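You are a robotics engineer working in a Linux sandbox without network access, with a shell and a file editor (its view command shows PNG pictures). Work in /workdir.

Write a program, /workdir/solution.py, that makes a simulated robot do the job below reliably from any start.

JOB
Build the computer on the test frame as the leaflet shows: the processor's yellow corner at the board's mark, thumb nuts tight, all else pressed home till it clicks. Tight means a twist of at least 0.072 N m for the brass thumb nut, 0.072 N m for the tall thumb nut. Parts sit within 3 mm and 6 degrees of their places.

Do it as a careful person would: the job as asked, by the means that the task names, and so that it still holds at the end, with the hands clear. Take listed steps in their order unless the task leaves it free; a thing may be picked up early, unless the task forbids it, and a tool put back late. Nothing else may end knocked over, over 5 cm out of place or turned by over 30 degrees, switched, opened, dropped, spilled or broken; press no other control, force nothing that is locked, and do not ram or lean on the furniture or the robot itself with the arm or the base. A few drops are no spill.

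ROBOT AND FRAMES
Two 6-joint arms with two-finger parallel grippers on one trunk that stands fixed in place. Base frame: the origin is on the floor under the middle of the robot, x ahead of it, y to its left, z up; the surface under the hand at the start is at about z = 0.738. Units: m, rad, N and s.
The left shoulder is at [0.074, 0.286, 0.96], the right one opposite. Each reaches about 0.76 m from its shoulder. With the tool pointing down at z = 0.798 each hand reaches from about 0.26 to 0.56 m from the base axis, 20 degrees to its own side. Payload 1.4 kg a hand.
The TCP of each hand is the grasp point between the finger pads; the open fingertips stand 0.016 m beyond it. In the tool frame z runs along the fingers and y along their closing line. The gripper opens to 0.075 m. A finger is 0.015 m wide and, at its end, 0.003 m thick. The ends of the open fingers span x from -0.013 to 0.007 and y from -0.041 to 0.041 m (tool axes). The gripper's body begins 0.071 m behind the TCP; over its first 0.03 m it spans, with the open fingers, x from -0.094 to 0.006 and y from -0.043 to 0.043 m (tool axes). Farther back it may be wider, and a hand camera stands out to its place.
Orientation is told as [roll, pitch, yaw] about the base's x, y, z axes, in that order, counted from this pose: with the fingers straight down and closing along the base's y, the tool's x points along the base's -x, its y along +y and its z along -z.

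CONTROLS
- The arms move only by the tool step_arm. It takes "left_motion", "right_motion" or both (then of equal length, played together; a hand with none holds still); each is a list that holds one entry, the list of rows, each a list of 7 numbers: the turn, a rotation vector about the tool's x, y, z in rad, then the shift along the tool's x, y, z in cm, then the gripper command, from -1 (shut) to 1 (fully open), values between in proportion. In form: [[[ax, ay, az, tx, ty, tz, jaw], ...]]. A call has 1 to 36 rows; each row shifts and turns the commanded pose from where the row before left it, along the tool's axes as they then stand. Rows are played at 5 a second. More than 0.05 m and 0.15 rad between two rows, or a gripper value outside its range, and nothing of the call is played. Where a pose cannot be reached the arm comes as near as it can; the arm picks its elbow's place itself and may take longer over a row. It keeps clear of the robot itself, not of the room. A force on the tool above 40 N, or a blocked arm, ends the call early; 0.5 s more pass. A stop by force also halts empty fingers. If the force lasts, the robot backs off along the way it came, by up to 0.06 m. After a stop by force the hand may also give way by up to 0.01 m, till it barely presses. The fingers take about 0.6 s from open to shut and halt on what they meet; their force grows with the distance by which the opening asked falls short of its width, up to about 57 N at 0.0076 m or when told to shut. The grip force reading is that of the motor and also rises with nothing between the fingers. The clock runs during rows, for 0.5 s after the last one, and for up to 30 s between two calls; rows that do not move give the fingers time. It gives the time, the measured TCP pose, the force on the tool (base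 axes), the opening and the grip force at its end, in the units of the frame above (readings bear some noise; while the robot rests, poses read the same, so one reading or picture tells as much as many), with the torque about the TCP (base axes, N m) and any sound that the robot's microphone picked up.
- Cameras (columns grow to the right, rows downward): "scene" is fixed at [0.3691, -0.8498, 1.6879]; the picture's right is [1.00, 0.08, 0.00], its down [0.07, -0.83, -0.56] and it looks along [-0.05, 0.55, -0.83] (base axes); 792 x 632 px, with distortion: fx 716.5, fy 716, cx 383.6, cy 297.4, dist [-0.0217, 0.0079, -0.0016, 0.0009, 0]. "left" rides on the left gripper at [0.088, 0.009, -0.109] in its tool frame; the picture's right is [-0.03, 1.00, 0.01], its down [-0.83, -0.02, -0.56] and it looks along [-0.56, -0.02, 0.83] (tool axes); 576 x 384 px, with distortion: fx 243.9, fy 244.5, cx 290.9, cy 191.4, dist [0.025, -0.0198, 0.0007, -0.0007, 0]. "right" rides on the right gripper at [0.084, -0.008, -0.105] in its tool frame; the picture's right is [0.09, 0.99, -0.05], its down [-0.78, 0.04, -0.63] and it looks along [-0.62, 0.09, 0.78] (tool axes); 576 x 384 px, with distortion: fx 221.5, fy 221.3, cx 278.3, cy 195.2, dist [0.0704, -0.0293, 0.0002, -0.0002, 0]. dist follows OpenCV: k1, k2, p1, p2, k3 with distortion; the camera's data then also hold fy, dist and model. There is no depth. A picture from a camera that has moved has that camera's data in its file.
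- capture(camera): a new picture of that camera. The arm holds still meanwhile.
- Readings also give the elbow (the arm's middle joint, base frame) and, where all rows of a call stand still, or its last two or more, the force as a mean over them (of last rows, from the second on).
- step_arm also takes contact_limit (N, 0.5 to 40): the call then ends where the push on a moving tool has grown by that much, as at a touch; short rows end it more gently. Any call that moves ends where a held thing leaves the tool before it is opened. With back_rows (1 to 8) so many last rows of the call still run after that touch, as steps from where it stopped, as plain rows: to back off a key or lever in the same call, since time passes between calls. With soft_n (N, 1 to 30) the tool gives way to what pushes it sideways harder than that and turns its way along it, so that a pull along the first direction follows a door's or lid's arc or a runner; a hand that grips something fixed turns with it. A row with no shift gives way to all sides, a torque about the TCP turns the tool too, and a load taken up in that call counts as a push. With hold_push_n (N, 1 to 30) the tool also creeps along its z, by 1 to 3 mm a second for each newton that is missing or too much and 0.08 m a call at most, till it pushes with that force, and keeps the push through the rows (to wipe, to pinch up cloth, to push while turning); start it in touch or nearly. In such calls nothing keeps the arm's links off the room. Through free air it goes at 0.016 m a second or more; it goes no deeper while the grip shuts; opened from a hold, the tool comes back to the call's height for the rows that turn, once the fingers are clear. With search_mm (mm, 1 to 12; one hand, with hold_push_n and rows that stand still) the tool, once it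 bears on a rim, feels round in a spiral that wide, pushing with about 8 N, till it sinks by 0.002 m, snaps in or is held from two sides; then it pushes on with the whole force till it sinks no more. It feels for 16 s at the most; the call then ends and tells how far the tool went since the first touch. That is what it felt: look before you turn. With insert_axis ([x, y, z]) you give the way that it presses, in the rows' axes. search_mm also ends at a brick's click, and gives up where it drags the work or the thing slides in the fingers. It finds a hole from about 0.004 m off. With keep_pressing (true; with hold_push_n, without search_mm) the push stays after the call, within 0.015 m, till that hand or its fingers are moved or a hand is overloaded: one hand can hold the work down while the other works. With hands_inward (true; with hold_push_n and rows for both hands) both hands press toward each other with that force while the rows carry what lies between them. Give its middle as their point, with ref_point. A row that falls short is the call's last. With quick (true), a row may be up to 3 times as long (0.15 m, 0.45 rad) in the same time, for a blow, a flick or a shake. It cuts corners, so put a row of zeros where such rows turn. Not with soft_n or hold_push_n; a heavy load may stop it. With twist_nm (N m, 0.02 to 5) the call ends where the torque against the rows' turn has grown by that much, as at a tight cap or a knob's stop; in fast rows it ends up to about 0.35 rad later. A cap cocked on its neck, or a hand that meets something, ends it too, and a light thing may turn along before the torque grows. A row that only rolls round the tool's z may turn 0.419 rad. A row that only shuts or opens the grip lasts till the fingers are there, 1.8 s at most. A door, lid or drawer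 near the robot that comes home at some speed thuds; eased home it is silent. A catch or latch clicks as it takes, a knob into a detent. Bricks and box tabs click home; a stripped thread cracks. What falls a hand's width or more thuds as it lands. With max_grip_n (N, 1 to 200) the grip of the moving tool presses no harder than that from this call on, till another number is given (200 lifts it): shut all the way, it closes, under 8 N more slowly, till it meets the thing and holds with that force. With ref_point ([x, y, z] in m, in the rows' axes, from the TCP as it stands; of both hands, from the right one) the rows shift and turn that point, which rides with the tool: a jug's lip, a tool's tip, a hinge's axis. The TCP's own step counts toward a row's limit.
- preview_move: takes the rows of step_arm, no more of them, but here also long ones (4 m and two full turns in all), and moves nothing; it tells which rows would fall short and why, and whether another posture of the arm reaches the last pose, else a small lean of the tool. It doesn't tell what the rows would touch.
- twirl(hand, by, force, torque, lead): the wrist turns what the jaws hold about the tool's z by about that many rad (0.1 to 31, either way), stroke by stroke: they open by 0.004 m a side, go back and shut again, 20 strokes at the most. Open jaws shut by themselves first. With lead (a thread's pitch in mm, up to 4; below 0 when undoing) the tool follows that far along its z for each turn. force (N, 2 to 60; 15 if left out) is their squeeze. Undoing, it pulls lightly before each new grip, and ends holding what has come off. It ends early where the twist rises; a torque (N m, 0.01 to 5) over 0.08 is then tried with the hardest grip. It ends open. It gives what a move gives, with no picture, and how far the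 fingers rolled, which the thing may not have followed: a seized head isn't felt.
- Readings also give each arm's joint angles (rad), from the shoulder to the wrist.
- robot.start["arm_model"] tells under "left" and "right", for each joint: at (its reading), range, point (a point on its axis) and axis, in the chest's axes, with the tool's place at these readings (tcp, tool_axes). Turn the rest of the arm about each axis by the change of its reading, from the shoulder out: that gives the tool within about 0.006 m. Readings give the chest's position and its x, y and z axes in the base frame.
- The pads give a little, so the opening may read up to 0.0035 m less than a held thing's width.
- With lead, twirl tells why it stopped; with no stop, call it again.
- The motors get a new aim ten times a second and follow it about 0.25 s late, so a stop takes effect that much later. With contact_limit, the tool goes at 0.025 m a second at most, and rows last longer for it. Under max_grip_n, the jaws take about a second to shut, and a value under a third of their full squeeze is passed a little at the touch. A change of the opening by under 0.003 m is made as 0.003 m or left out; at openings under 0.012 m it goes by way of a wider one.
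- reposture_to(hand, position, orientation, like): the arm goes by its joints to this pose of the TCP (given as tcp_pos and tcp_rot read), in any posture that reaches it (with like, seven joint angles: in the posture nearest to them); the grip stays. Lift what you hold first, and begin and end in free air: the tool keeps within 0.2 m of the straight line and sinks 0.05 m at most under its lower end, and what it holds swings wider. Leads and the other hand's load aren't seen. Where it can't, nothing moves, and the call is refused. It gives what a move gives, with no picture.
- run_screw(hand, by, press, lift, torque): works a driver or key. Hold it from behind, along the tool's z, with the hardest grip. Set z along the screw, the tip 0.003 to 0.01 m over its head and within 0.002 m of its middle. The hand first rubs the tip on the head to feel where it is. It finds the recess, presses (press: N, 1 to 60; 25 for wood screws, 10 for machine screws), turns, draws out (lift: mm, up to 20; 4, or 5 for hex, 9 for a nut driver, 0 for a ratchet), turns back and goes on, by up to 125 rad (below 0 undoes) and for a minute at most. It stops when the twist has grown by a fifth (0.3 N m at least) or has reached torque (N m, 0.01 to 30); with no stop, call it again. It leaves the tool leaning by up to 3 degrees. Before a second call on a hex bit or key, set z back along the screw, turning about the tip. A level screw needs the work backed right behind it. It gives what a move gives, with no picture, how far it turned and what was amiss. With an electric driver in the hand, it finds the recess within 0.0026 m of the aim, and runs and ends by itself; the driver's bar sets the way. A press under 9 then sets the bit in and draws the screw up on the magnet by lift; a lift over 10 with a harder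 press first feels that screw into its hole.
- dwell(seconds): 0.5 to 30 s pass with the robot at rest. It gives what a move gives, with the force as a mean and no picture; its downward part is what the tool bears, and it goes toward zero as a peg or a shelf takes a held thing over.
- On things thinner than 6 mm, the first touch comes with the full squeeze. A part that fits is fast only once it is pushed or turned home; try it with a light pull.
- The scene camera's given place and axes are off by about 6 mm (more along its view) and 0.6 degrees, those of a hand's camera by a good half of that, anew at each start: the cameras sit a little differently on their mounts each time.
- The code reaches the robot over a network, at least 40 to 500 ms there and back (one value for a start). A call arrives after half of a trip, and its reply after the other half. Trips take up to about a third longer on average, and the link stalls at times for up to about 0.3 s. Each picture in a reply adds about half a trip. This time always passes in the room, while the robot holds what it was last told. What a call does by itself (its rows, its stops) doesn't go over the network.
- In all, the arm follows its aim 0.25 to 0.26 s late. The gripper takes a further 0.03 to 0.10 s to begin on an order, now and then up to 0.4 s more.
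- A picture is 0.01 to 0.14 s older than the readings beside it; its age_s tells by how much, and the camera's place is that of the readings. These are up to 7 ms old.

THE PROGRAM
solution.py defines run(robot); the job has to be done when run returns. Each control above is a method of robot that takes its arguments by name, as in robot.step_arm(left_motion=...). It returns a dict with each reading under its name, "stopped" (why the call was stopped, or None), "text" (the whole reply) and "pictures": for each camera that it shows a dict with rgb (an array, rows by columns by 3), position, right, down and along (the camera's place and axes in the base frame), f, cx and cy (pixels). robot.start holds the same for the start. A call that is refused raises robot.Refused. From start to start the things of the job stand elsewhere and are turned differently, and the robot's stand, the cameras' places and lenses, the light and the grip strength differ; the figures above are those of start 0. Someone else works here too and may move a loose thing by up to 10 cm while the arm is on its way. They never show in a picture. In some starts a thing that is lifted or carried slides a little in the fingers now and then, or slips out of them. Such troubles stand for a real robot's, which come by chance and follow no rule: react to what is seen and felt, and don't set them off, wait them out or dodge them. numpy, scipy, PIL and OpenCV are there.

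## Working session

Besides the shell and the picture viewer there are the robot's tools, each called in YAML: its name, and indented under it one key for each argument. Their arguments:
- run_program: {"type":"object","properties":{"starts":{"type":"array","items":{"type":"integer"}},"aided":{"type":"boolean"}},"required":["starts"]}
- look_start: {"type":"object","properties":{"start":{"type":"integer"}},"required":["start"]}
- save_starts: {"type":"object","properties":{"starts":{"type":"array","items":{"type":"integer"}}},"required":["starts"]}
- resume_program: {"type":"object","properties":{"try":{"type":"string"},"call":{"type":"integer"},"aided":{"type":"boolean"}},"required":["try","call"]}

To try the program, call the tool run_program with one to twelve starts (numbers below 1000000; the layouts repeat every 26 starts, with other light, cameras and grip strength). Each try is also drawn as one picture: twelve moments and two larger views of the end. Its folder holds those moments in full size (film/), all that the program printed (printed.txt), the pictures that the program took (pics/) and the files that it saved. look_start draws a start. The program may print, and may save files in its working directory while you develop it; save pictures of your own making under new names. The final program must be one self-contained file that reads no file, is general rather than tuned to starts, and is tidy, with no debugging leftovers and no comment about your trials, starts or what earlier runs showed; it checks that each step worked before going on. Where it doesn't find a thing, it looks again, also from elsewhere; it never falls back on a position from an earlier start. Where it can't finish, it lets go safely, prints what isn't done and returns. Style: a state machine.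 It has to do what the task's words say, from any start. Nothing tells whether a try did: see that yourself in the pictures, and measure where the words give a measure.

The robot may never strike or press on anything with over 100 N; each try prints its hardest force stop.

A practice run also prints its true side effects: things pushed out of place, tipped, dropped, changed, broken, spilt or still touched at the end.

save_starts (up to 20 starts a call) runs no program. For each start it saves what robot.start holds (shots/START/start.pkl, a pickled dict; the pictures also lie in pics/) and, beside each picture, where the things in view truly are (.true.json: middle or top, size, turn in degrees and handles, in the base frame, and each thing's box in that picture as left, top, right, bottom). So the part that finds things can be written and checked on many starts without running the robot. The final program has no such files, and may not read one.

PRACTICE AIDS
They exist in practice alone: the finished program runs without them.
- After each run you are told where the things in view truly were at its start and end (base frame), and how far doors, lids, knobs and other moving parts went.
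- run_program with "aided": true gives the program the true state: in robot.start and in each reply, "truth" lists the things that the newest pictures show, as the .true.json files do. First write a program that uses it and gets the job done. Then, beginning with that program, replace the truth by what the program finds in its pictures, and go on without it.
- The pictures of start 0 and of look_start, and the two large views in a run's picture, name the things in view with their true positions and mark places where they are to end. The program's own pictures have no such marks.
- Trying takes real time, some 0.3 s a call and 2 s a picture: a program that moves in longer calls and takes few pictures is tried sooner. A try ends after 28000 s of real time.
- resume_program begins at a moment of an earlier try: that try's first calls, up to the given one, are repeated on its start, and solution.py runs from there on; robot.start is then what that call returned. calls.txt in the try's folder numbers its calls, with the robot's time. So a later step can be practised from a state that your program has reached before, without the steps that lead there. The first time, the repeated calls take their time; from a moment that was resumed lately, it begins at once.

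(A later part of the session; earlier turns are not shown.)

View /workdir/v/a.png

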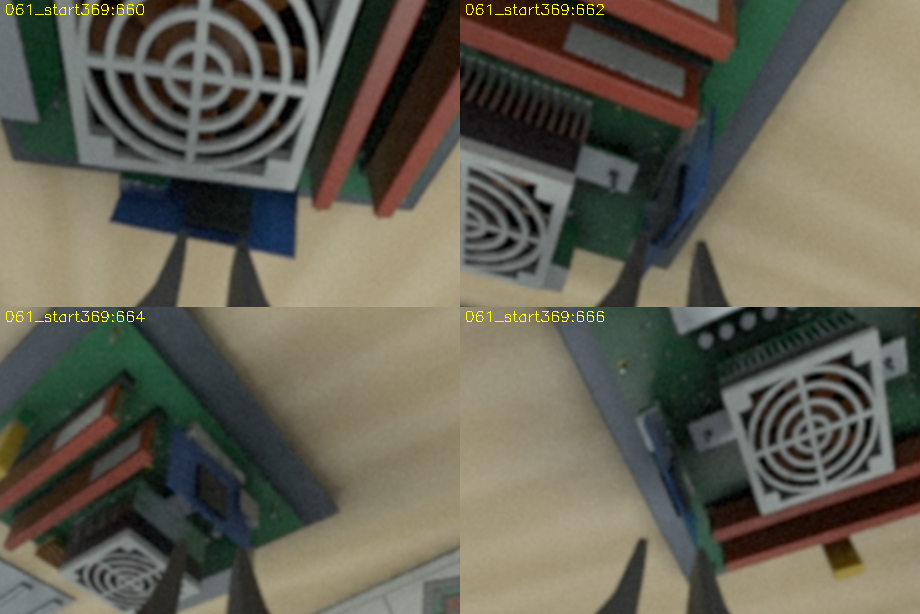

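```bash
cd /workdir && wc -l src/* && cat src/l_handling.py
```

```text
   107 src/a_geometry.py
   133 src/b_solids.py
   234 src/c_parts.py
   358 src/d_vision.py
     9 src/doc.txt
    63 src/e_kinematics.py
   118 src/f_estimate.py
   247 src/g_arm.py
   203 src/h_world.py
   177 src/i_motion.py
   320 src/j_transfer.py
   177 src/k_finding.py
   623 src/l_handling.py
   339 src/m_machine.py
  3108 total


# ---------------------------------------------------------------------------------------------
# Taking, passing on and setting down
# ---------------------------------------------------------------------------------------------

FINGERTIP = np.array([(-6.5, 0, END), (6.5, 0, END)]) * MM


class Moved(Setback):
    """A part lies otherwise than the plan assumed."""


def inspect(world, arm, *things):
    """Refine the poses of things from one new picture. Tells whether the last of them was seen."""
    view = world.look(arm)
    return [world.track(view, thing) for thing in things][-1]


def landmarks(world, point, but):
    """The larger things that lie near a point."""
    near = [thing for thing in world.known([but]) if thing.parent is world.table and thing.kind is not CARRIER
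            and thing.shape.radius > 0.025 and norm(thing.middle - point) < 0.16 + thing.shape.radius]
    return sorted(near, key=lambda thing: norm(thing.middle - point) - thing.shape.radius)[:3]


def observe(world, point, distance, earlier=(), steepness=0.85, thing=None):
    """Bring the camera of an empty hand to bear on a point, from another direction than the earlier ones."""
    def preference(directions):
        return 4 * abs(directions[:, 2] + steepness) + sum(2 * np.exp(-norm(directions - old) ** 2 / 0.15) for old in earlier)

    options = [(*vantage(world, arm, point, distance, preference, thing), arm) for arm in world.arms if not world.held_by(arm)]
    _, T, arm = min(options, key=lambda option: option[0])
    if T is None:
        raise Setback("no place to look from")
    with arm.venturing(T):
        go(world, arm, T)
    return arm


def witnesses(world, thing):
    """Bring the other hand's camera to bear on a held part, across the view of the hand that holds it, if it can be done."""
    def preference(directions):
        return 3 * abs(directions[:, 2] + 0.5) + 4 * (directions @ own_view) ** 2

    point, other = thing.T[:3, 3], world.other(thing.parent)
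    own_view = unit(point - thing.parent.camera().T[:3, 3])
    cost, T = vantage(world, other, point, 0.14 + 0.6 * thing.shape.radius, preference, thing)
    trace('witness', cost)  #DBG
    if cost > 7:
        return []
    try:
        travel(world, other, T)
    except Setback:
        withdraw(world, other)
        return []
    return [other]


def reassess(world, thing):
    """Find out anew, with both cameras, how a part sits in the fingers. Tells whether that worked."""
    helpers = witnesses(world, thing)
    thing.pose.loosen((1 + 2 * len(helpers)) * thing.freedom())
    thing.looks = 0
    return all(inspect(world, eye, thing) is not False for eye in helpers) and inspect(world, thing.parent, thing)


def look_round(world, point, distance, count, earlier=()):
    """Pictures of a place from several new directions."""
    views = []
    for _ in range(count):
        directions = [unit(point - view.arm.camera().T[:3, 3]) for view in [*earlier, *views]]
        views.append(world.look(observe(world, point, distance, directions)))
        for thing in landmarks(world, point, None):
            world.track(views[-1], thing)
    return views


def glances(world, thing, distance, count, steepness=0.65):
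    """Look at a thing from one direction after another. Yields whether it was seen."""
    directions = []
    for _ in range(count):
        arm = observe(world, thing.middle, distance, directions, steepness, thing)
        directions.append(unit(thing.middle - arm.camera().T[:3, 3]))
        yield inspect(world, arm, *thing.chain())


def shows(world, thing, distance):
    """Whether a thing is seen where it is believed to be."""
    return any(glances(world, thing, distance, 3, 0.85))


def make_sure_of(world, thing):
    """Look at a thing until it is clear which way round it lies."""
    looks = glances(world, thing, 0.12 + thing.shape.radius, 3)
    seen = [next(looks) for _ in range(3) if thing.certainty < 100]
    if False in seen and True not in seen:
        raise Setback(f"the {thing.kind.name} is not where it was thought to be")


def level_roll(thing):
    """Give a round part that lies on its side axes of which one is level."""
    x, y, z = thing.T[2, :3]
    if len(thing.kind.turns) > 4 and abs(z) < 0.7 and not isinstance(thing.parent, Arm):
        thing.relabel(turn(2, np.arctan2(y, x)))


def holding(arm, thing):
    return -4.5 * MM < arm.opening - thing.grasp.width * thing.world.size < 2.5 * MM


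def close_on(world, arm, thing, grasp):
    """Shut the jaws, which square and centre the part between them."""
    arm.relax()
    arm.grip(0, thing.kind.squeeze)
    thing.grasp = grasp
    if not holding(arm, thing):
        arm.grip(0, thing.kind.squeeze)
    if not holding(arm, thing):
        raise Setback(f"the jaws stopped at {arm.opening / MM:.1f} mm on the {thing.kind.name}")
    closing = arm.T[:3, 1]
    along = unit(np.cross(closing, UP if thing.parent is not world.other(arm) else arm.T[:3, 2]))
    jaws = pose(np.c_[along, closing, np.cross(along, closing)], apply(arm.T, grasp.bite[None])[0])
    thing.attach(arm, covariance=thing.play(jaws, (1.5, 0.7 + thing.wobble / 2, 3), (0.5, 2, 0.3)))
    thing.wobble = thing.kind.wobble
    arm.weight, arm.load_middle = thing.kind.weight, apply(thing.pose.T, thing.shape.middle[None])[0]
    square, thing.looks = thing.pose.placed() @ grasp.tool(world.size) @ shift(grasp.bite), 0
    world.belief.update(square.J[::2], -to_twist(square.T)[::2], np.diag(np.array([0.015, 0.015, 0.4 * MM]) ** -2))


def advance(world, arm, thing, aim, retreat):
    """Bring the open jaws round a part, looking on the way. retreat(T, distance) gives the line of approach."""
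    for distance in (0.02, 0):
        hand = aim()
        if arm.room(hand) < 0.012:
            raise Moved(f"the {thing.kind.name} is out of this grasp's reach")
        arm.line(retreat(hand, distance), 0.008)
        arm.settle(retreat(hand, distance), 1.2, 2.5, 3)
        inspect(world, arm, *thing.chain())
        if astray(hand, aim()) > 0.5:
            arm.line(retreat(hand, STAND_OFF), 0.008)
            raise Moved(f"the {thing.kind.name} lies otherwise than was thought")
    arm.settle(arm.unswung(aim(), aim()[:3, 3]), 1, 0.7, 4)


def check_hold(world, arm, thing):
    if not holding(arm, thing) or inspect(world, arm, thing) is False:
        raise Setback(f"the {thing.kind.name} does not sit in the fingers as it should")


def seize(world, thing, leg):
    """Take hold of a part where it lies. For a thin one the fingertips go right down to the table."""
    def aim():
        return raised(thing.T, -plunge) @ leg.turned @ leg.grasp.tool(world.size) @ leg.misfit

    def roomy(opening):
        return beside.gap(np.array([planned, backed_off(planned, 0.02)]), hand_balls(arm, opening)).min() > 0.003

    plunge = min(0.7 + 0.5 * sum(thing.failures.values()), 1.5) * MM * (thing.kind is PROCESSOR)
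    arm, planned, least = leg.arm, aim(), gape(world, leg.grasp, norm(to_twist(leg.misfit)[:3]))
    beside = Clutter(-np.inf, Clutter.around(world).groups, world.chart)
    arm.jaws = next(filter(roomy, np.minimum(least + np.array([0.008, 0.004]), FULL_OPENING)), least)
    go(world, arm, backed_off(planned, 0.045))
    if inspect(world, arm, *landmarks(world, thing.middle, thing), thing) is False:
        raise Setback(f"the {thing.kind.name} is not where it was")
    level_roll(thing)
    change = to_twist(inverse(planned) @ aim())
    if norm(change[:3]) > 0.12 or norm(change[3:]) > 0.008:
        raise Moved(f"the {thing.kind.name} lies otherwise than was thought")
    advance(world, arm, thing, aim, backed_off)
    if apply(aim(), FINGERTIP)[:, 2].min() < world.level + 0.5 * MM:
        bear_down(arm, aim(), aim()[:3, 3], 2)
    tool = leg.grasp.tool(world.size)
    thing.relabel(leg.turned @ tool @ leg.misfit @ inverse(tool))
    close_on(world, arm, thing, leg.grasp)
    inspect(world, arm, thing)


def work_loose(world, thing, holder):
    """Rock a held part out of its slot, and see that its holder does not come up with it."""
    def slot_height():
        view, eye = world.look(arm), arm.camera().T
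        fit = max((search(view, holder.shape, inverse(eye) @ T, holder.freedom() + spread(0.7, 1.5), world.bodies(view, [holder]))
                   for T in (holder.T, thing.T @ inverse(slot))), key=lambda fit: fit.quality)
        trace('loose', fit.quality * 100, (eye @ fit.pose @ slot - start)[2, 3] * 1e3, (thing.T - start)[2, 3] * 1e3)  #DBG
        return (eye @ fit.pose @ slot if fit.quality > 0.4 else start)[2, 3]

    arm, start, steps = thing.parent, thing.T, np.arange(1, 25)
    slot = inverse(holder.T) @ start
    at_rest = slot_height()
    for swing in (3, 5, 7):
        rocking = shift(np.outer(steps, 0.5 * MM * UP)) @ start @ turn(0, swing * DEG * np.sin(steps * np.pi / 3))
        arm.follow(arm.nearest(rocking @ inverse(thing.pose.T)), free=False)
        if slot_height() - at_rest < 0.003 + 0.35 * (thing.T - start)[2, 3]:
            return
        arm.line(start @ inverse(thing.pose.T), 0.002, free=False)
    let_go(world, thing, holder)
    raise Setback(f"the {thing.kind.name} sticks in the {holder.kind.name}")


def take(world, thing, leg):
    """Pick a part up."""
    arm, holder = leg.arm, thing.parent
    seize(world, thing, leg)
    if holder in world.of_kind(TRAY):
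        work_loose(world, thing, holder)
    arm.line(lifted(arm, arm.T, arm.T[2, 3] + 0.03), 0.006)
    check_hold(world, arm, thing)
    trace('held', (apply(inverse(thing.pose.T), leg.grasp.bite[None])[0] - leg.grasp.point * world.size) @ thing.T[:3, :3].T * 1e3, 'c%.0f' % thing.certainty)  #DBG


def let_go(world, thing, support):
    """Open the jaws and draw the hand back."""
    arm = thing.parent
    arm.relax()
    thing.attach(support, covariance=thing.play(shift(thing.middle), *((1.5, 1) if support is world.table else (2.5, (1, 1, 3)))))
    if support is world.table and angle_from_up(thing.T[:3, 2]) < 0.2:
        lying = thing.pose.placed()
        world.belief.update(lying.J[:2], np.array([-lying.T[2, 1], lying.T[2, 0]]), np.eye(2) / (thing.kind.wobble * DEG) ** 2)
    arm.grip(gape(world, thing.grasp))
    arm.follow([*straight(arm.T, backed_off(arm.T, 0.012), 0.005), backed_off(arm.T, 0.024), backed_off(arm.T)])


def slide(world, thing, leg):
    """Slide a thing along the table, with all that it carries."""
    arm = leg.arm
    seize(world, thing, leg)
    arm.weight, thing.home = 0.0, thing.T if thing.home is None else thing.home
    try:
        for pull in (2, 3.5, 5):
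            arm.haul(leg.station @ inverse(thing.pose.T), unit((leg.station - thing.T)[:3, 3]) * pull * thing.kind.weight - UP)
            if norm((leg.station - thing.T)[:2, 3]) < 0.005:
                break
    except Setback:
        thing.attach(world.table)
        raise
    let_go(world, thing, world.table)
    thing.pose.loosen(thing.freedom())
    if not inspect(world, arm, thing):
        raise Setback(f"the {thing.kind.name} did not slide as it should")


def drag(world, thing, leg):
    """Draw a part along the table with the shut fingertips."""
    arm, middle, move = leg.arm, thing.middle, (leg.station - thing.T)[:3, 3]
    arm.jaws = 0.001
    go(world, arm, raised(leg.touch, 0.025))
    if inspect(world, arm, *landmarks(world, middle, thing), thing) is False:
        raise Setback(f"the {thing.kind.name} is not where it was")
    hand = arm.nearest(shift(thing.middle - middle) @ leg.touch)
    arm.line(raised(hand, 0.007), 0.006)
    arm.settle(raised(hand, 0.007), 2, 3, 3)
    arm.line(hand, 0.002, free=False)
    bear_down(arm, hand, apply(hand, END * MM * UP[None])[0], 4)
    trace('down', (arm.T - hand)[:3, 3] * 1e3, arm.reply[arm.hand + "_force"])  #DBG
    arm.haul(shift(move) @ raised(hand, (arm.T - hand)[2, 3]), (2 + thing.kind.weight) * (unit(move) - 2 * UP))
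    trace('drawn', (arm.T - hand)[:3, 3] * 1e3, arm.reply[arm.hand + "_force"])  #DBG
    arm.relax()
    thing.lose()
    thing.hint = shift(0.7 * move) @ thing.hint
    arm.line(raised(arm.T, 0.03), 0.008)


def withdraw(world, arm):
    """After a mishap: note if a part has been dropped, and back off from all that is close."""
    thing = world.held_by(arm)
    arm.grip(arm.jaws, arm.squeeze)
    if thing and arm.opening < 0.5 * MM:
        thing.lose()
    if not world.held_by(arm) and not arm.jaws and arm.opening > 0.5 * MM:
        arm.grip(arm.opening + 0.01)
    clutter, balls = Clutter.around(world, arm), load_balls(world, arm)
    if clutter.gap(arm.T, balls) < 0.02:
        ways = [] if world.held_by(arm) else [arm.T, backed_off(arm.T), arm.T @ shift((0, 0, -0.05))]
        ways += list(shift(0.04 * yaws(8)[:, :3, 0]) @ arm.T) if arm.T[2, 3] > world.level + 0.11 else []
        ways = np.array([*ways, lifted(arm, arm.T, arm.T[2, 3] + 0.035)])
        barred = (arm.room(ways) < 0) + sum(norm(arm.angles(ways) - q) < 0.03 for q in arm.balked)
        if not barred.all():
            way = ways[np.argmax(clutter.gap(ways, balls, 0.05) - barred)]
            with arm.venturing(way):
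                arm.line(way, 0.008, free=False)
    if arm.stopped:
        arm.resync()


def discard(world, thing):
    """Lay a part on a free bit of table, as flat as may be, however it sits in the fingers."""
    arm, spots = thing.parent, free_spots(world, thing)
    hands = np.array([*turn(1, np.pi - np.array([0, 0.35, 0.7])), *thing.kind.rests @ inverse(thing.pose.T)])
    hands = (yaws(12)[:, None] @ hands).reshape(-1, 4, 4)
    balls, middles = load_balls(world, arm), apply(hands @ thing.pose.T, thing.shape.middle[None])[:, 0]
    heights = middles[:, 2] - (apply(hands, balls[:, :3])[..., 2] - balls[:, 3]).min(1)
    hands = (shift(spots)[:, None] @ shift(np.outer(heights - 0.008, UP) - middles) @ hands).reshape(-1, 4, 4)
    costs = 300 * np.tile(heights, len(spots)) + norm(arm.angles(hands) - arm.q)
    usable = np.flatnonzero(np.minimum(arm.room(hands), arm.room(raised(hands, 0.04))) > 0.05)
    usable = usable[Clutter.around(world, but=[thing]).gap(raised(hands[usable], 0.01), balls) > 0.008]
    if not len(usable):
        raise Setback(f"no room to lay the {thing.kind.name} down")
    hand = hands[usable[costs[usable].argmin()]]
    go(world, arm, raised(hand, 0.04))
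    arm.line(hand, 0.005, free=False)
    thing.lose()
    arm.grip(arm.opening + 0.015)
    arm.line(backed_off(hand, 0.05), 0.008)


def carry(world, thing, T):
    """Bring a held part to a pose."""
    arm, hand = thing.parent, T @ inverse(thing.pose.T)
    if arm.room(hand) < 0.008:
        raise Moved(f"the {thing.kind.name} cannot be brought there as it sits in the fingers")
    go(world, arm, hand)


def set_down(world, thing, station):
    arm = thing.parent
    carry(world, thing, raised(station, 0.022))
    inspect(world, arm, *landmarks(world, thing.middle, thing), thing)
    hand = station @ inverse(thing.pose.T)
    arm.line(raised(hand, 0.005), 0.008)
    arm.settle(raised(hand, 0.005), 1.5, 3, 2)
    arm.line(raised(hand, -0.001), 0.002, free=False)
    push(thing, station, 2.5)
    let_go(world, thing, world.table)
    if not inspect(world, arm, thing):
        raise Setback(f"the {thing.kind.name} did not stay where it was set down")


def hand_over(world, thing, leg):
    """Pass a part to the other hand."""
    def aim():
        return thing.T @ leg.taker.tool(world.size)

    def retreat(T, distance):
        return T @ shift((0, 0, -distance))

    giver, taker = leg.arm, world.other(leg.arm)
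    carry(world, thing, leg.meeting)
    check_hold(world, giver, thing)
    taker.jaws = gape(world, leg.taker) + 0.004
    travel(world, taker, retreat(aim(), ARMS_LENGTH))
    if not inspect(world, taker, thing):
        raise Setback(f"the {taker.hand} hand does not see the {thing.kind.name}")
    taker.line(retreat(aim(), 0.04))
    inspect(world, taker, thing)
    advance(world, taker, thing, aim, retreat)
    close_on(world, taker, thing, leg.taker)
    giver.grip(gape(world, leg.grasp) + 0.004)
    giver.follow([*straight(giver.T, retreat(giver.T, 0.02), 0.007), retreat(giver.T, 0.04), retreat(giver.T, ARMS_LENGTH)])
    check_hold(world, taker, thing)
    inspect(world, giver, thing)


# ---------------------------------------------------------------------------------------------
# Fitting, pressing and tightening
# ---------------------------------------------------------------------------------------------

PECKS = [np.array([np.cos(2.4 * k), np.sin(2.4 * k), 0]) * 0.45 * MM * max(k - 5, 0) ** 0.5 * bool(k % 5) for k in range(28)]
TIGHT, LEAST_TURNS, MOST_TURNS = 0.11, 7, 11


class Seat:
    """Where a part belongs, on another thing."""

    def __init__(self, world, kind, base, place):
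        self.world, self.kind, self.base, self.place = world, kind, world.of_kind(base)[0], place
        self.part, self.way, self.done, self.setbacks = None, UPRIGHT, False, 0
        self.presses, self.wound, self.tight = 0, 0.0, False

    def placed(self):
        return self.base.placed() @ self.world.sized(self.place) @ self.way

    @property
    def T(self):
        return self.placed().T

    def marks(self):
        """The things by which the seat is located. The first carries the others."""
        return list(dict.fromkeys(self.base.chain() + self.world.of_kind(FRAME)))


def bear_down(arm, hand, point, force):
    """With the hand straight above or below a pose, push down at a point until it sinks no more."""
    for _ in range(5):
        height = arm.T[2, 3]
        arm.exert(raised(hand, height - hand[2, 3]), -force * UP, point)
        if arm.T[2, 3] > height - 0.4 * MM:
            return


def push(thing, T, force):
    bear_down(thing.parent, T @ inverse(thing.pose.T), T[:3, 3], force)


def peck(arm, hand, point):
    """Lift the hand a little, bring it down at a pose, and push lightly."""
    if arm.T[2, 3] < hand[2, 3] - 0.002:
        arm.line(raised(arm.T, hand[2, 3] + 0.003 - arm.T[2, 3]), 0.003, free=False)
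    hand = arm.unswung(hand, point)
    way = [*arm.nodded(arm.T, [max(hand[2, 3] + 0.004 - arm.T[2, 3], 0)]), *arm.nodded(hand, np.array([5, 5, 3, 1, -0.5, -2]) * MM)]
    arm.exert(way[-1], -1.5 * UP, point, way)
    bear_down(arm, hand, point, 4)


def overhang(thing):
    """How far the fingertips reach below a held part."""
    return -apply(inverse(thing.pose.T), FINGERTIP)[:, 2].min()


def insert(world, thing, seat):
    """Guide a held part into its seat, feeling round for it if it lands on the rim, and press it home.

    A long part that its hand's camera sees end on is first held up for the other hand to look at, and feels round
    with its far end, which the fingers hide."""
    def aim(height, offset=0.0, swing=0.0):
        return shift(offset + height * UP) @ seat.T @ turn(2, swing) @ inverse(thing.pose.T)

    def sight():
        for eye in [*helpers, arm]:
            if eye is not arm:
                eye.unforeseen.loosen(np.eye(6) * 0.006 ** 2)
            view = world.look(eye)
            *shown, seen = [world.track(view, one) for one in [*seat.marks(), thing]]
            logged(world, eye, [*seat.marks(), thing])  #DBG
            if eye is not arm and not seen:
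                helpers.clear()
        if False in shown and True not in shown:
            raise Setback(f"the {seat.marks()[0].kind.name} does not show where it was")
        if not holding(arm, thing) or arm.room(np.array([aim(0), aim(mouth + 0.003)])).min() < 0.008:
            raise Setback(f"the {thing.kind.name} has slid too far in the fingers")
        return (thing.T - seat.T)[:3, 3]

    arm, mouth, drift = thing.parent, thing.kind.mouth * world.size, np.zeros(3)
    helpers, hover = [], mouth + 0.005 + 0.02 * thing.shape.radius
    if thing.kind is MEMORY and thing.grasp.lean > 0.3:
        go(world, arm, lifted(arm, aim(0), aim(0.07)[2, 3]))
        helpers += witnesses(world, thing)
        thing.pose.loosen(0.2 * len(helpers) * thing.freedom())
        thing.looks = 0
        sight()
        helpers.clear()
    carry(world, thing, raised(seat.T, mouth + 0.016))
    sight()
    arm.line(aim(hover), 0.002)
    arm.settle(aim(hover), 3, 4, 3)
    sight()
    away = unit((seat.T - arm.camera().T)[:3, 3] * (1, 1, 0)) / thing.shape.radius * (thing.kind is MEMORY)
    for count, spot in enumerate(PECKS):
        peck(arm, aim(mouth, spot + drift, np.cross(away, spot)[2]), seat.T[:3, 3])
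        helpers += witnesses(world, thing) if count == 2 else []
        miss = sight()
        trace('peck', *spot[:2] * 1e3, to_twist(inverse(seat.T) @ thing.T) * 1e3)  #DBG
        if thing.kind is MEMORY and miss[2] > mouth + 1.5 * MM:
            push(thing, thing.T, 10)
            miss = sight()
        if count and miss[2] < -5 * MM and not clicked(arm):
            raise Setback(f"the {thing.kind.name} cannot be where it seems to be")
        entered = miss[2] < mouth - 1.2 * MM and norm(miss[:2]) < 2.5 * MM
        if thing.kind.clicks and (entered or count % 3 == 2 and norm(miss[:2]) < 0.8 * MM) and norm(thing.grasp.point[:2]) < 0.03:
            seat.part = thing  # if the arm is stopped now, the part is left where it is
            arm.grip(0)
            if press(arm, arm.T, seat.T[:3, 3]) or entered and not thing.kind.handed:
                return
            seat.part = None
            miss = sight()
        if clicked(arm) or (miss[2] < max(mouth - 2.5 * MM, 1.3 * MM) and norm(miss[:2]) < 2.5 * MM):
            return
        if miss[2] < overhang(thing) + 1 * MM and norm(miss[:2]) < 0.7 * MM:
            return
        drift = np.clip(drift + 0.4 * (spot - miss) * (1, 1, 0), -2 * MM, 2 * MM)
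    raise Setback(f"the {thing.kind.name} does not go into its seat")


def clicked(arm):
    return "snap" in arm.heard or "click" in arm.heard


def press(arm, hand, point):
    """With the hand about a pose, press down on a point, harder and harder. Tells whether it clicked."""
    start = arm.T[2, 3]
    for force in np.unique(np.minimum((9, 15, 20, 24, 27, 30, 33), arm.strength(hand, point))):
        if clicked(arm) or norm(arm.reply[arm.hand + "_force"]) > 35 or arm.T[2, 3] < min(start, hand[2, 3]) - 0.005:
            break
        bear_down(arm, hand, point, force)
        trace('press', force, (arm.T - hand)[:3, 3] * 1e3, arm.reply[arm.hand + "_force"])  #DBG
    bear_down(arm, hand, point, 2)
    return clicked(arm)


def rub(arm, hand, T):
    """Work a part at T off any guide on which it has caught, with the fingertips going to and fro on its top."""
    bear_down(arm, hand, T[:3, 3], 4)
    hand = raised(hand, (arm.T - hand)[2, 3])
    for axis, (place, pull) in itertools.product((0, 1, 0), ((3, 2), (-3, -2), (0, 1))):
        arm.haul(shift(place * MM * T[:3, axis]) @ hand, pull * T[:3, axis] - 4 * UP)
        trace('rub', (arm.T - hand)[:3, 3] @ T[:3, :3] * 1e3)  #DBG
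    arm.relax()


def press_home(world, thing):
    """Press on the middle of a part that stands in the mouth of its seat, with the fingertips or with the jaws shut on
    it. Returns the arm that did it."""
    def aim():
        return thing.T @ leg.turned @ leg.grasp.tool(world.size)

    grips, base = Grips(world, thing, thing.kind.presses), thing.parent
    costs, ways = grips.at(thing.T)
    for a, g in np.argwhere(np.isfinite(costs) & thing.kind.clicks):
        costs[a, g] += 0.4 * max(30 - world.arms[a].strength(thing.T @ ways[a, g] @ grips.tools[g], thing.middle), 0)
    if not np.isfinite(costs.min()):
        raise Setback(f"no fingertip reaches the top of the {thing.kind.name}")
    a, g = np.unravel_index(costs.argmin(), costs.shape)
    arm, leg = world.arms[a], Leg(world.arms[a], grips.grasps[g], ways[a, g])
    trace('presser', 'LR'[a], leg.grasp.lean / DEG, leg.grasp.width * 1e3, costs.min())  #DBG
    arm.jaws = 0.001
    thing.failures[arm.hand, leg.grasp] += 1
    if leg.grasp.width:
        seize(world, thing, leg)
        arm.grip(0)
        press(arm, arm.T, thing.middle)
        let_go(world, thing, base)
        return arm
    go(world, arm, raised(aim(), 0.022))
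    inspect(world, arm, *thing.chain())
    arm.line(raised(aim(), 0.003), 0.006)
    arm.settle(raised(aim(), 0.003), 0.7, 1.5)
    arm.line(raised(aim(), -0.002), 0.0015, free=False)
    if thing.kind is PROCESSOR:
        rub(arm, aim(), thing.T)
    else:
        press(arm, aim(), apply(aim(), leg.grasp.bite[None])[0])
    arm.line(raised(aim(), 0.022), 0.008)
    return arm


def sits(world, thing, seat, arm, height):
    """Whether a part is seen within some height over its seat: from where a hand is, or else from elsewhere."""
    directions = []
    for attempt in range(3):
        arm = observe(world, thing.middle, 0.16, directions, 0.65, thing) if attempt else arm
        directions.append(unit(thing.middle - arm.camera().T[:3, 3]))
        seen = inspect(world, arm, *seat.marks(), thing)
        miss = min(to_twist(inverse(seat.T) @ thing.T @ thing.kind.turns), key=norm)
        trace('sits', miss * 1e3)  #DBG
        skew = norm(miss[:2 if thing.kind in NUTS else 3])
        if seen and norm(miss[3:5]) < 2.5 * MM and miss[5] < height and skew < 0.025 + max(MM, height - 2 * MM) / thing.shape.radius:
            return True
    return False


def stroke_for(world, nut, seat):
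    """The arm and grasp that can turn a nut farthest at a time, and the angles that the stroke goes through."""
    grips, angles = Grips(world, nut), np.arange(360, -360, -10) * DEG
    hands = (raised(seat.T, 0.001) @ turn(2, angles[:36]))[:, None] @ grips.tools
    costs = np.tile(grips.by_clearance(hands, grips.by_reach(hands), grips.clutter), (2, 1, 1))
    best, best_merit = None, 0
    for a, g in np.argwhere(np.isfinite(costs).sum(0) > 8):
        arm, grasp = world.arms[a], grips.grasps[g]
        jumps = abs(np.diff(arm.angles(np.tile(hands[:, g], (2, 1, 1))), axis=0, prepend=0)).max(1)
        good = (costs[:, a, g] < grasp.cost + grasp.lean ** 2 + 1.4) & (jumps < 0.35)
        for run in np.split(np.arange(72), np.flatnonzero(~good)):
            run = run[1:][:21]
            merit = (len(run) - 2) / (1 + costs[run, a, g].mean() + 3 * max(abs(grasp.lean) - 0.35, 0)) if len(run) > 4 else 0
            if merit > best_merit:
                best, best_merit = (arm, grasp, angles[run]), merit
    return best


def twist_borne(arm, leads):
    """The twist about the upright that best explains how much more the commands lead the joints."""
    J = adjoint(pose(arm.T[:3, :3], -0.01 * arm.T[:3, 2])) @ jacobian(arm.hand, arm.q)
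    likely = np.diag([0.1, 0.1, 1, 5, 5, 5]) ** 2
    return -(likely @ J @ np.linalg.solve(J.T @ likely @ J + np.diag(0.5 * arm.band(arm.q) * STIFFNESS) ** 2, leads * STIFFNESS))[2]


def tighten(world, nut, seat, arm, grasp, angles):
    """Run a nut down its stud, stroke by stroke, until the pads slip on it. Tells whether it bears enough twist."""
    def hand(angle):
        return raised(seat.T, (1.5 if arm.jaws else -0.5) * MM) @ turn(2, angle) @ grasp.tool(world.size)

    def sweep(start, end):
        arm.follow(hand(np.linspace(start, end, int(abs(end - start) / 0.23) + 2)), free=False, quick=True)

    def leads(opening):
        """Mean lead of the commands in small steps over one facet of the nut's head."""
        readings = []
        arm.grip(opening)
        for step in (9, 18, 27, 36):
            arm.follow([hand(trial - step * DEG)], free=False)
            readings.append(arm.lead())
        arm.grip(wide)
        sweep(trial - 36 * DEG, trial)
        return np.mean(readings, 0)

    first, last, trial, twist = angles[0], angles[-1], angles.mean() + 18 * DEG, 0.0
    arm.jaws = wide = gape(world, grasp)
    go(world, arm, backed_off(hand(first)))
    inspect(world, arm, *seat.marks(), nut)
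    advance(world, arm, seat.base, lambda: hand(first), backed_off)
    nut.attach(seat.base, seat.placed() @ shift(UP * MM), spread(1, (0.5, 0.5, 1.5)))
    strokes = 0 if seat.wound and not seat.tight else 1
    while True:
        for _ in range(strokes):
            arm.grip(0)
            if arm.opening < 0.006:
                raise Setback(f"the jaws missed the {nut.kind.name}")
            seat.wound += (first - last) / (2 * np.pi)
            sweep(first, last)
            arm.grip(wide)
            sweep(last, first)
        if seat.wound > LEAST_TURNS or not strokes:
            sweep(first, trial)
            idle = leads(wide)
            twist = twist_borne(arm, leads(0) - idle)
            trace('twist %.1f %.3f' % (seat.wound, twist))  #DBG
            if twist > TIGHT or seat.wound > MOST_TURNS:
                break
            sweep(trial, first)
        inspect(world, arm, *seat.marks())
        arm.settle(hand(first), 1.5, 1.5, 2)
        strokes = round(4.5 / (first - last))
    arm.line(backed_off(arm.T), 0.008)
    return twist > TIGHT
```

```bash
cd /workdir && cat src/m_machine.py
```

```text
# ---------------------------------------------------------------------------------------------
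# The job, as a state machine
# ---------------------------------------------------------------------------------------------

# The leaflet's steps: the part, what it goes on, and where (mm at full size).
STEPS = [(BOARD, FRAME, (0, 0, 25.2)),
         *[(BRASS_NUT, FRAME, (x, y, 26.8)) for x, y in STUDS],
         (PROCESSOR, BOARD, (-5, 12, 4.5)),
         (STORAGE, BOARD, (68.5, 16, 1.8)),
         (SINK, BOARD, (-5, 12, 8.9)),
         *[(TALL_NUT, BOARD, (x, y, 15.4)) for x, y in POSTS],
         (FAN, SINK, (0, 0, 30.3)),
         (GUARD, FAN, (0, 0, 9.6)),
         (MEMORY, BOARD, (0, -36, 2.6)),
         (MEMORY, BOARD, (0, -60, 2.6)),
         (STICK, BOARD, (0, -78, 2.5)),
         (CARD, BOARD, (-73, 2, 1.8))]

# Hand poses for the first look round: bearing outward from the shoulder, distance, lean, side tilt and roll.
SURVEY = [(80, 0.24, -10, 0, 20), (55, 0.24, -10, 0, 0), (38, 0.40, 8, 0, -20), (20, 0.28, -8, 0, -100), (15, 0.32, -8, -12, -30),
          (15, 0.25, 12, 0, 0), (10, 0.40, 12, 10, 20), (15, 0.41, 12, 0, 100), (-20, 0.28, -8, 0, 100), (-20, 0.25, -10, 12, 25),
          (-15, 0.32, 12, 0, -100), (-15, 0.41, 0, 0, -100), (-15, 0.40, 10, -10, -20), (-42, 0.40, 8, 0, 15), (-45, 0.33, -5, 0, 0)]
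PATIENCE = 12  # setbacks in one step, after which the job is given up


def look_over_table(world, swerve):
    """Pictures of the whole table. swerve (degrees) varies the places from which they are taken."""
    views = []
    for arm in world.arms:
        park(world, world.other(arm))
        arm.jaws, outward = 0.06, np.sign(SHOULDER[arm.hand][1])
        for bearing, distance, lean, side, roll in SURVEY:
            T = (shift(SHOULDER[arm.hand]) @ turn(2, outward * (bearing + swerve / 3) * DEG) @ shift((distance, 0, -0.01))
                 @ turn(1, -lean * DEG) @ turn(0, side * DEG) @ turn(2, np.clip(roll + swerve, -100, 100) * DEG) @ DOWN)
            if Clutter.around(world, arm).gap(T, load_balls(world, arm)) > 0.02:
                travel(world, arm, T)
                views.append(world.look(arm))
    return views


class State(enum.Enum):
    SURVEY = "survey"
    CHOOSE = "choose"
    FIND = "find"
    PLAN = "plan"
    SLIDE = "slide"
    DRAG = "drag"
    TAKE = "take"
    SET_DOWN = "set_down"
    HAND_OVER = "hand_over"
    INSERT = "insert"
    CHECK = "check"
    PRESS = "press"
    TIGHTEN = "tighten"
    RECOVER = "recover"
    TIDY = "tidy"
    FINISH = "finish"
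    DONE = "done"


class Builder:
    """Each state is a method that does its work and returns the next state."""

    def __init__(self, robot):
        self.world, self.mishaps = World(robot, KIT), (Setback, robot.Refused, ValueError)
        self.seats = [Seat(self.world, *step) for step in STEPS]
        self.tray, self.stick = self.world.of_kind(TRAY, STICK)
        self.seat, self.thing, self.leg, self.arm, self.surveys = self.seats[0], None, None, None, 0

    def step(self, state):
        if self.seat.setbacks > PATIENCE:
            state = State.FINISH
        try:
            return getattr(self, state.value)()
        except Moved as change:
            print(f"{state.value}: {change}")
            self.seat.setbacks += 0.3
            return State.CHOOSE if state is State.SLIDE or self.seat.part else State.PLAN
        except self.mishaps as setback:
            print(f"{state.value}: {setback}")
            self.seat.setbacks += 1
            if state in (State.SLIDE, State.TAKE, State.HAND_OVER, State.INSERT):
                self.thing.failures[self.leg.arm.hand, self.leg.grasp] += 1
            if state is State.INSERT and clicked(self.arm):
                self.seat.part = self.thing
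            return State.RECOVER

    def survey(self):
        """Look over the whole table for all that is missing."""
        world, again = self.world, self.surveys > 0
        views = look_over_table(world, 35 * np.sin(2 * self.surveys))
        self.surveys += 1
        for view in views:
            world.see_fingers(view)
        discover(world, views, world.of_kind(FRAME, BOARD, GUARD, CARD, FAN, STORAGE, SINK), again)
        discover(world, views, [self.tray], near=None if again else whereabouts(world, views, MEMORY))
        world.chart = Chart(world, views)
        close = look_round(world, self.tray.middle, 0.19, 3) if self.tray.found and not again else []
        for kind in (MEMORY, STICK):
            discover(world, close or views, world.of_kind(kind), again)
        for kinds in ([PROCESSOR], NUTS):
            discover(world, views, world.of_kind(*kinds), again)
        world.chart = Chart(world, views + close)
        return State.CHOOSE

    def choose(self):
        """Take up the next step, with the handiest part that is free for it. The stick stands so loosely on the
        slotted stand that it is set aside before anything else is pulled out of the stand."""
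        def unhandiness(thing):
            if not thing.found:
                return 10 + (thing.hint is None) - 20 * (thing.kind is MEMORY and thing.hint is not None)
            return -30 if isinstance(thing.parent, Arm) else norm(thing.middle - seat.T[:3, 3] * (thing.kind in NUTS))

        if self.seats[-1].done:
            return State.TIDY
        if self.seat.done:
            first, *later = [seat for seat in self.seats if not seat.done]
            alike = [seat for seat in later if seat.kind is first.kind and seat.kind in NUTS and seat.base.found]
            self.seat = min([first, *alike], key=lambda seat: remoteness(seat.T)) if alike else first
        seat = self.seat
        if not seat.base.found:
            self.thing = seat.marks()[0]
            return State.FIND
        if seat.part:
            self.thing = seat.part
            return State.CHECK
        free = [thing for thing in self.world.of_kind(seat.kind) if all(other.part is not thing for other in self.seats)]
        for thing in free if seat.kind in (MEMORY, STICK) and self.tray.found and not seat.setbacks else ():
            thing.hint = self.tray.T if thing.hint is None else thing.hint
        self.thing = min(free, key=unhandiness)
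        if self.thing.parent is self.stick.parent is self.tray or isinstance(self.stick.parent, Arm):
            self.thing = self.stick
        if self.thing.parent is self.world.table and seat.kind in NUTS:
            self.thing.lose()
        return State.PLAN if self.thing.found else State.FIND

    def find(self):
        """Look closely round the place where a part was last seen, for all that is missing there."""
        world, thing, views = self.world, self.thing, []
        for distance in (0.16, 0.23) if thing.hint is not None else ():
            place = np.r_[apply(thing.hint, thing.shape.middle[None])[0, :2], world.level + 0.015]
            views += look_round(world, place, distance + thing.shape.radius, 2, views)
            lost = [one for one in world.things if not one.parent and one.hint is not None and norm(one.hint[:2, 3] - place[:2]) < 0.12]
            for kind in dict.fromkeys(one.kind for one in lost):
                discover(world, views, [one for one in lost if one.kind is kind], strayed=True)
            if thing.found:
                return State.PLAN if thing.kind in NUTS else State.CHOOSE
        self.seat.setbacks, thing.hint = self.seat.setbacks + 3, None
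        return State.SURVEY

    def plan(self):
        """Choose hands and grasps for the part, or else bring the part, what carries it or its seat within reach."""
        world, thing, tray, work = self.world, self.thing, self.tray, self.seat.marks()[0]
        seat = next(seat for seat in [self.seat, *self.seats] if seat.kind is thing.kind)
        for one in [work, *thing.chain()] if not isinstance(thing.parent, Arm) else ():
            make_sure_of(world, one)
        level_roll(thing)
        seat.way = UPRIGHT
        shunned = [(tray.middle + 0.08 * inward(arm, tray.T), 0.15) for arm in world.arms if seat is not self.seat and tray.found]
        route = Route(world, thing, seat.T, shunned)
        self.leg = route.first_leg()
        if isinstance(thing.parent, Arm):
            if self.leg:
                return self.onward()
            discard(world, thing)
            raise Setback(f"no way leads on with the {thing.kind.name} as it sat in the fingers")
        awkward = not self.leg or thing.kind is MEMORY and route.taking.min() > 2.2
        if awkward and thing.parent is tray and self.can_slide(tray, [(rider, rider.T) for rider in tray.riders()], 4):
            return State.SLIDE
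        if thing.kind in NUTS and remoteness(seat.T) > 0.585 and self.can_slide(work, [(thing, seat.T)]):
            return State.SLIDE
        remote = route.taking.min() > (4.5 + 2 * thing.kind.weight if self.leg else 2.5) and remoteness(thing.T) > 0.56
        if remote and thing.parent is world.table and not (thing.kind.perch and self.leg):
            self.leg = dragging(world, thing) or self.leg
        if self.leg:
            return State.TAKE if self.leg.grasp else State.DRAG
        if route.taking.min() < np.inf and any(self.can_slide(work, [(thing, seat.T)], leeway) for leeway in (0.75, 4)):
            return State.SLIDE
        self.seat.setbacks += 3
        raise Setback(f"no way brings the {thing.kind.name} to its seat")

    def can_slide(self, carrier, *aims):
        """Make it the next move to slide a thing, if that helps and can be done."""
        leg = sliding(self.world, carrier, *aims)
        if leg:
            self.thing, self.leg = carrier, leg
        return bool(leg)

    def onward(self):
        if self.leg.station is not None:
            return State.SET_DOWN
        return State.HAND_OVER if self.leg.taker else State.INSERT

    def slide(self):
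        slide(self.world, self.thing, self.leg)
        self.seat.setbacks += 0.5
        return State.CHOOSE

    def drag(self):
        drag(self.world, self.thing, self.leg)
        self.seat.setbacks += 0.5
        return State.FIND

    def take(self):
        take(self.world, self.thing, self.leg)
        return self.onward()

    def set_down(self):
        set_down(self.world, self.thing, self.leg.station)
        self.seat.setbacks += 0.5
        return State.PLAN if self.thing.kind is self.seat.kind else State.CHOOSE

    def hand_over(self):
        hand_over(self.world, self.thing, self.leg)
        self.seat.setbacks += 0.5
        return State.PLAN

    def insert(self):
        world, thing, seat = self.world, self.thing, self.seat
        self.arm, seat.way, seat.presses, seat.wound, seat.tight = self.leg.arm, self.leg.way, 0, 0.0, False
        for arm in world.arms:
            arm.heard = ""
        insert(world, thing, seat)
        seat.part = thing
        let_go(world, thing, seat.base)
        return State.CHECK

    def check(self):
        """A part is home when it has clicked or, if it has no catch, is seen to lie flush. A nut is home on two of
        three signs: it bears the twist, it lies flush, it has been given far more turns than its thread has."""
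        def within(height):
            return sits(self.world, self.thing, seat, self.arm, height)

        seat, kind = self.seat, self.seat.kind
        flush, entered, overwound = 1.1 * MM + 0.15 * kind.mouth, 0.6 * kind.mouth, seat.wound > MOST_TURNS
        if kind.clicks and any(map(clicked, self.world.arms)):
            return self.complete()
        if kind in (PROCESSOR, STORAGE, FAN) and not seat.presses:
            return State.PRESS
        if kind.clicks:
            if seat.presses < 3 and within(entered + 1.5 * MM):
                return State.PRESS
        elif kind in NUTS:
            if seat.tight and overwound or (seat.tight or overwound) and within(flush):
                return self.complete()
            if seat.tight or not overwound and within(entered):
                return State.TIGHTEN
        elif within(flush):
            return self.complete()
        seat.part = None
        raise Setback(f"the {kind.name} does not sit on its seat")

    def complete(self):
        """From now on the part moves with what it sits on; but the frame is located by the board, which hides it."""
        thing, seat = self.thing, self.seat
        tilt = 0.6 if thing.kind in (BOARD, SINK) else 0.25
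        thing.attach(seat.base, seat.placed(), spread((0.05, 0.05, 0.4), (tilt, tilt, 0.3)), seated=True)
        if thing.kind is BOARD:
            thing.attach(self.world.table)
            seat.base.attach(thing, seated=True)
            thing.home = thing.T if seat.base.home is None else seat.base.home @ inverse(seat.base.pose.T)
        seat.done = True
        return State.CHOOSE

    def press(self):
        thing, seat = self.thing, self.seat
        if not thing.kind.handed:
            thing.attach(seat.base, seat.placed() @ shift(0.3 * thing.kind.mouth * UP), spread(2, (1, 1, 1.5)))
        seat.presses += 1
        self.arm = press_home(self.world, thing)
        return State.CHECK

    def tighten(self):
        world, thing, seat = self.world, self.thing, self.seat
        stroke = stroke_for(world, thing, seat)
        if not stroke and self.can_slide(seat.marks()[0], [(thing, seat.T)], 4):
            return State.SLIDE
        if not stroke:
            raise Setback(f"no hand can turn the {thing.kind.name}")
        trace('stroke', stroke[0].hand, stroke[1].lean / DEG, np.ptp(stroke[2]) / DEG)  #DBG
        self.arm = stroke[0]
        seat.tight = tighten(world, thing, seat, *stroke)
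        return State.CHECK

    def recover(self):
        """Get the hands clear, and see what has become of the work and of the part."""
        world, thing, work = self.world, self.thing, self.seat.marks()[0]
        if thing and thing is self.seat.part and isinstance(thing.parent, Arm):
            let_go(world, thing, self.seat.base)
        for arm in sorted(world.arms, key=lambda arm: bool(world.held_by(arm))):
            withdraw(world, arm)
        if not thing:
            return State.SURVEY
        if work.found and not shows(world, work, 0.26):
            work.lose()
        if isinstance(thing.parent, Arm):
            if not (work.found and holding(thing.parent, thing) and reassess(world, thing)):
                discard(world, thing)
        elif thing is not work and thing is not self.seat.part:
            if thing.kind in (TRAY, MEMORY, STICK) and self.tray.found and not shows(world, self.tray, 0.22):
                self.tray.lose()
            if thing.found and thing is not self.tray:
                thing.lose()
            if work.found and not thing.found:
                return State.FIND
        return State.CHOOSE

    def tidy(self):
        """Slide back what has been moved from its place."""
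        for thing in (self.tray, self.seat.marks()[0]):
            if thing.home is not None and not thing.found:
                self.thing = thing
                return State.FIND
            if thing.home is not None and self.can_slide(thing):
                return State.SLIDE
        return State.FINISH

    def finish(self):
        """Lay down whatever is held, take the hands away, and say what is left undone."""
        world = self.world
        for arm in world.arms:
            try:
                withdraw(world, arm)
                if world.held_by(arm):
                    discard(world, world.held_by(arm))
                park(world, arm)
            except self.mishaps as setback:
                print(f"finish: {setback}")
        undone = [seat.kind.name for seat in self.seats if not seat.done]
        print("Not fitted: " + ", ".join(undone) if undone else "All parts are fitted.")
        return State.DONE


def run(robot):
    builder, state = Builder(robot), State.SURVEY
    while state is not State.DONE:
        state = builder.step(state)
```

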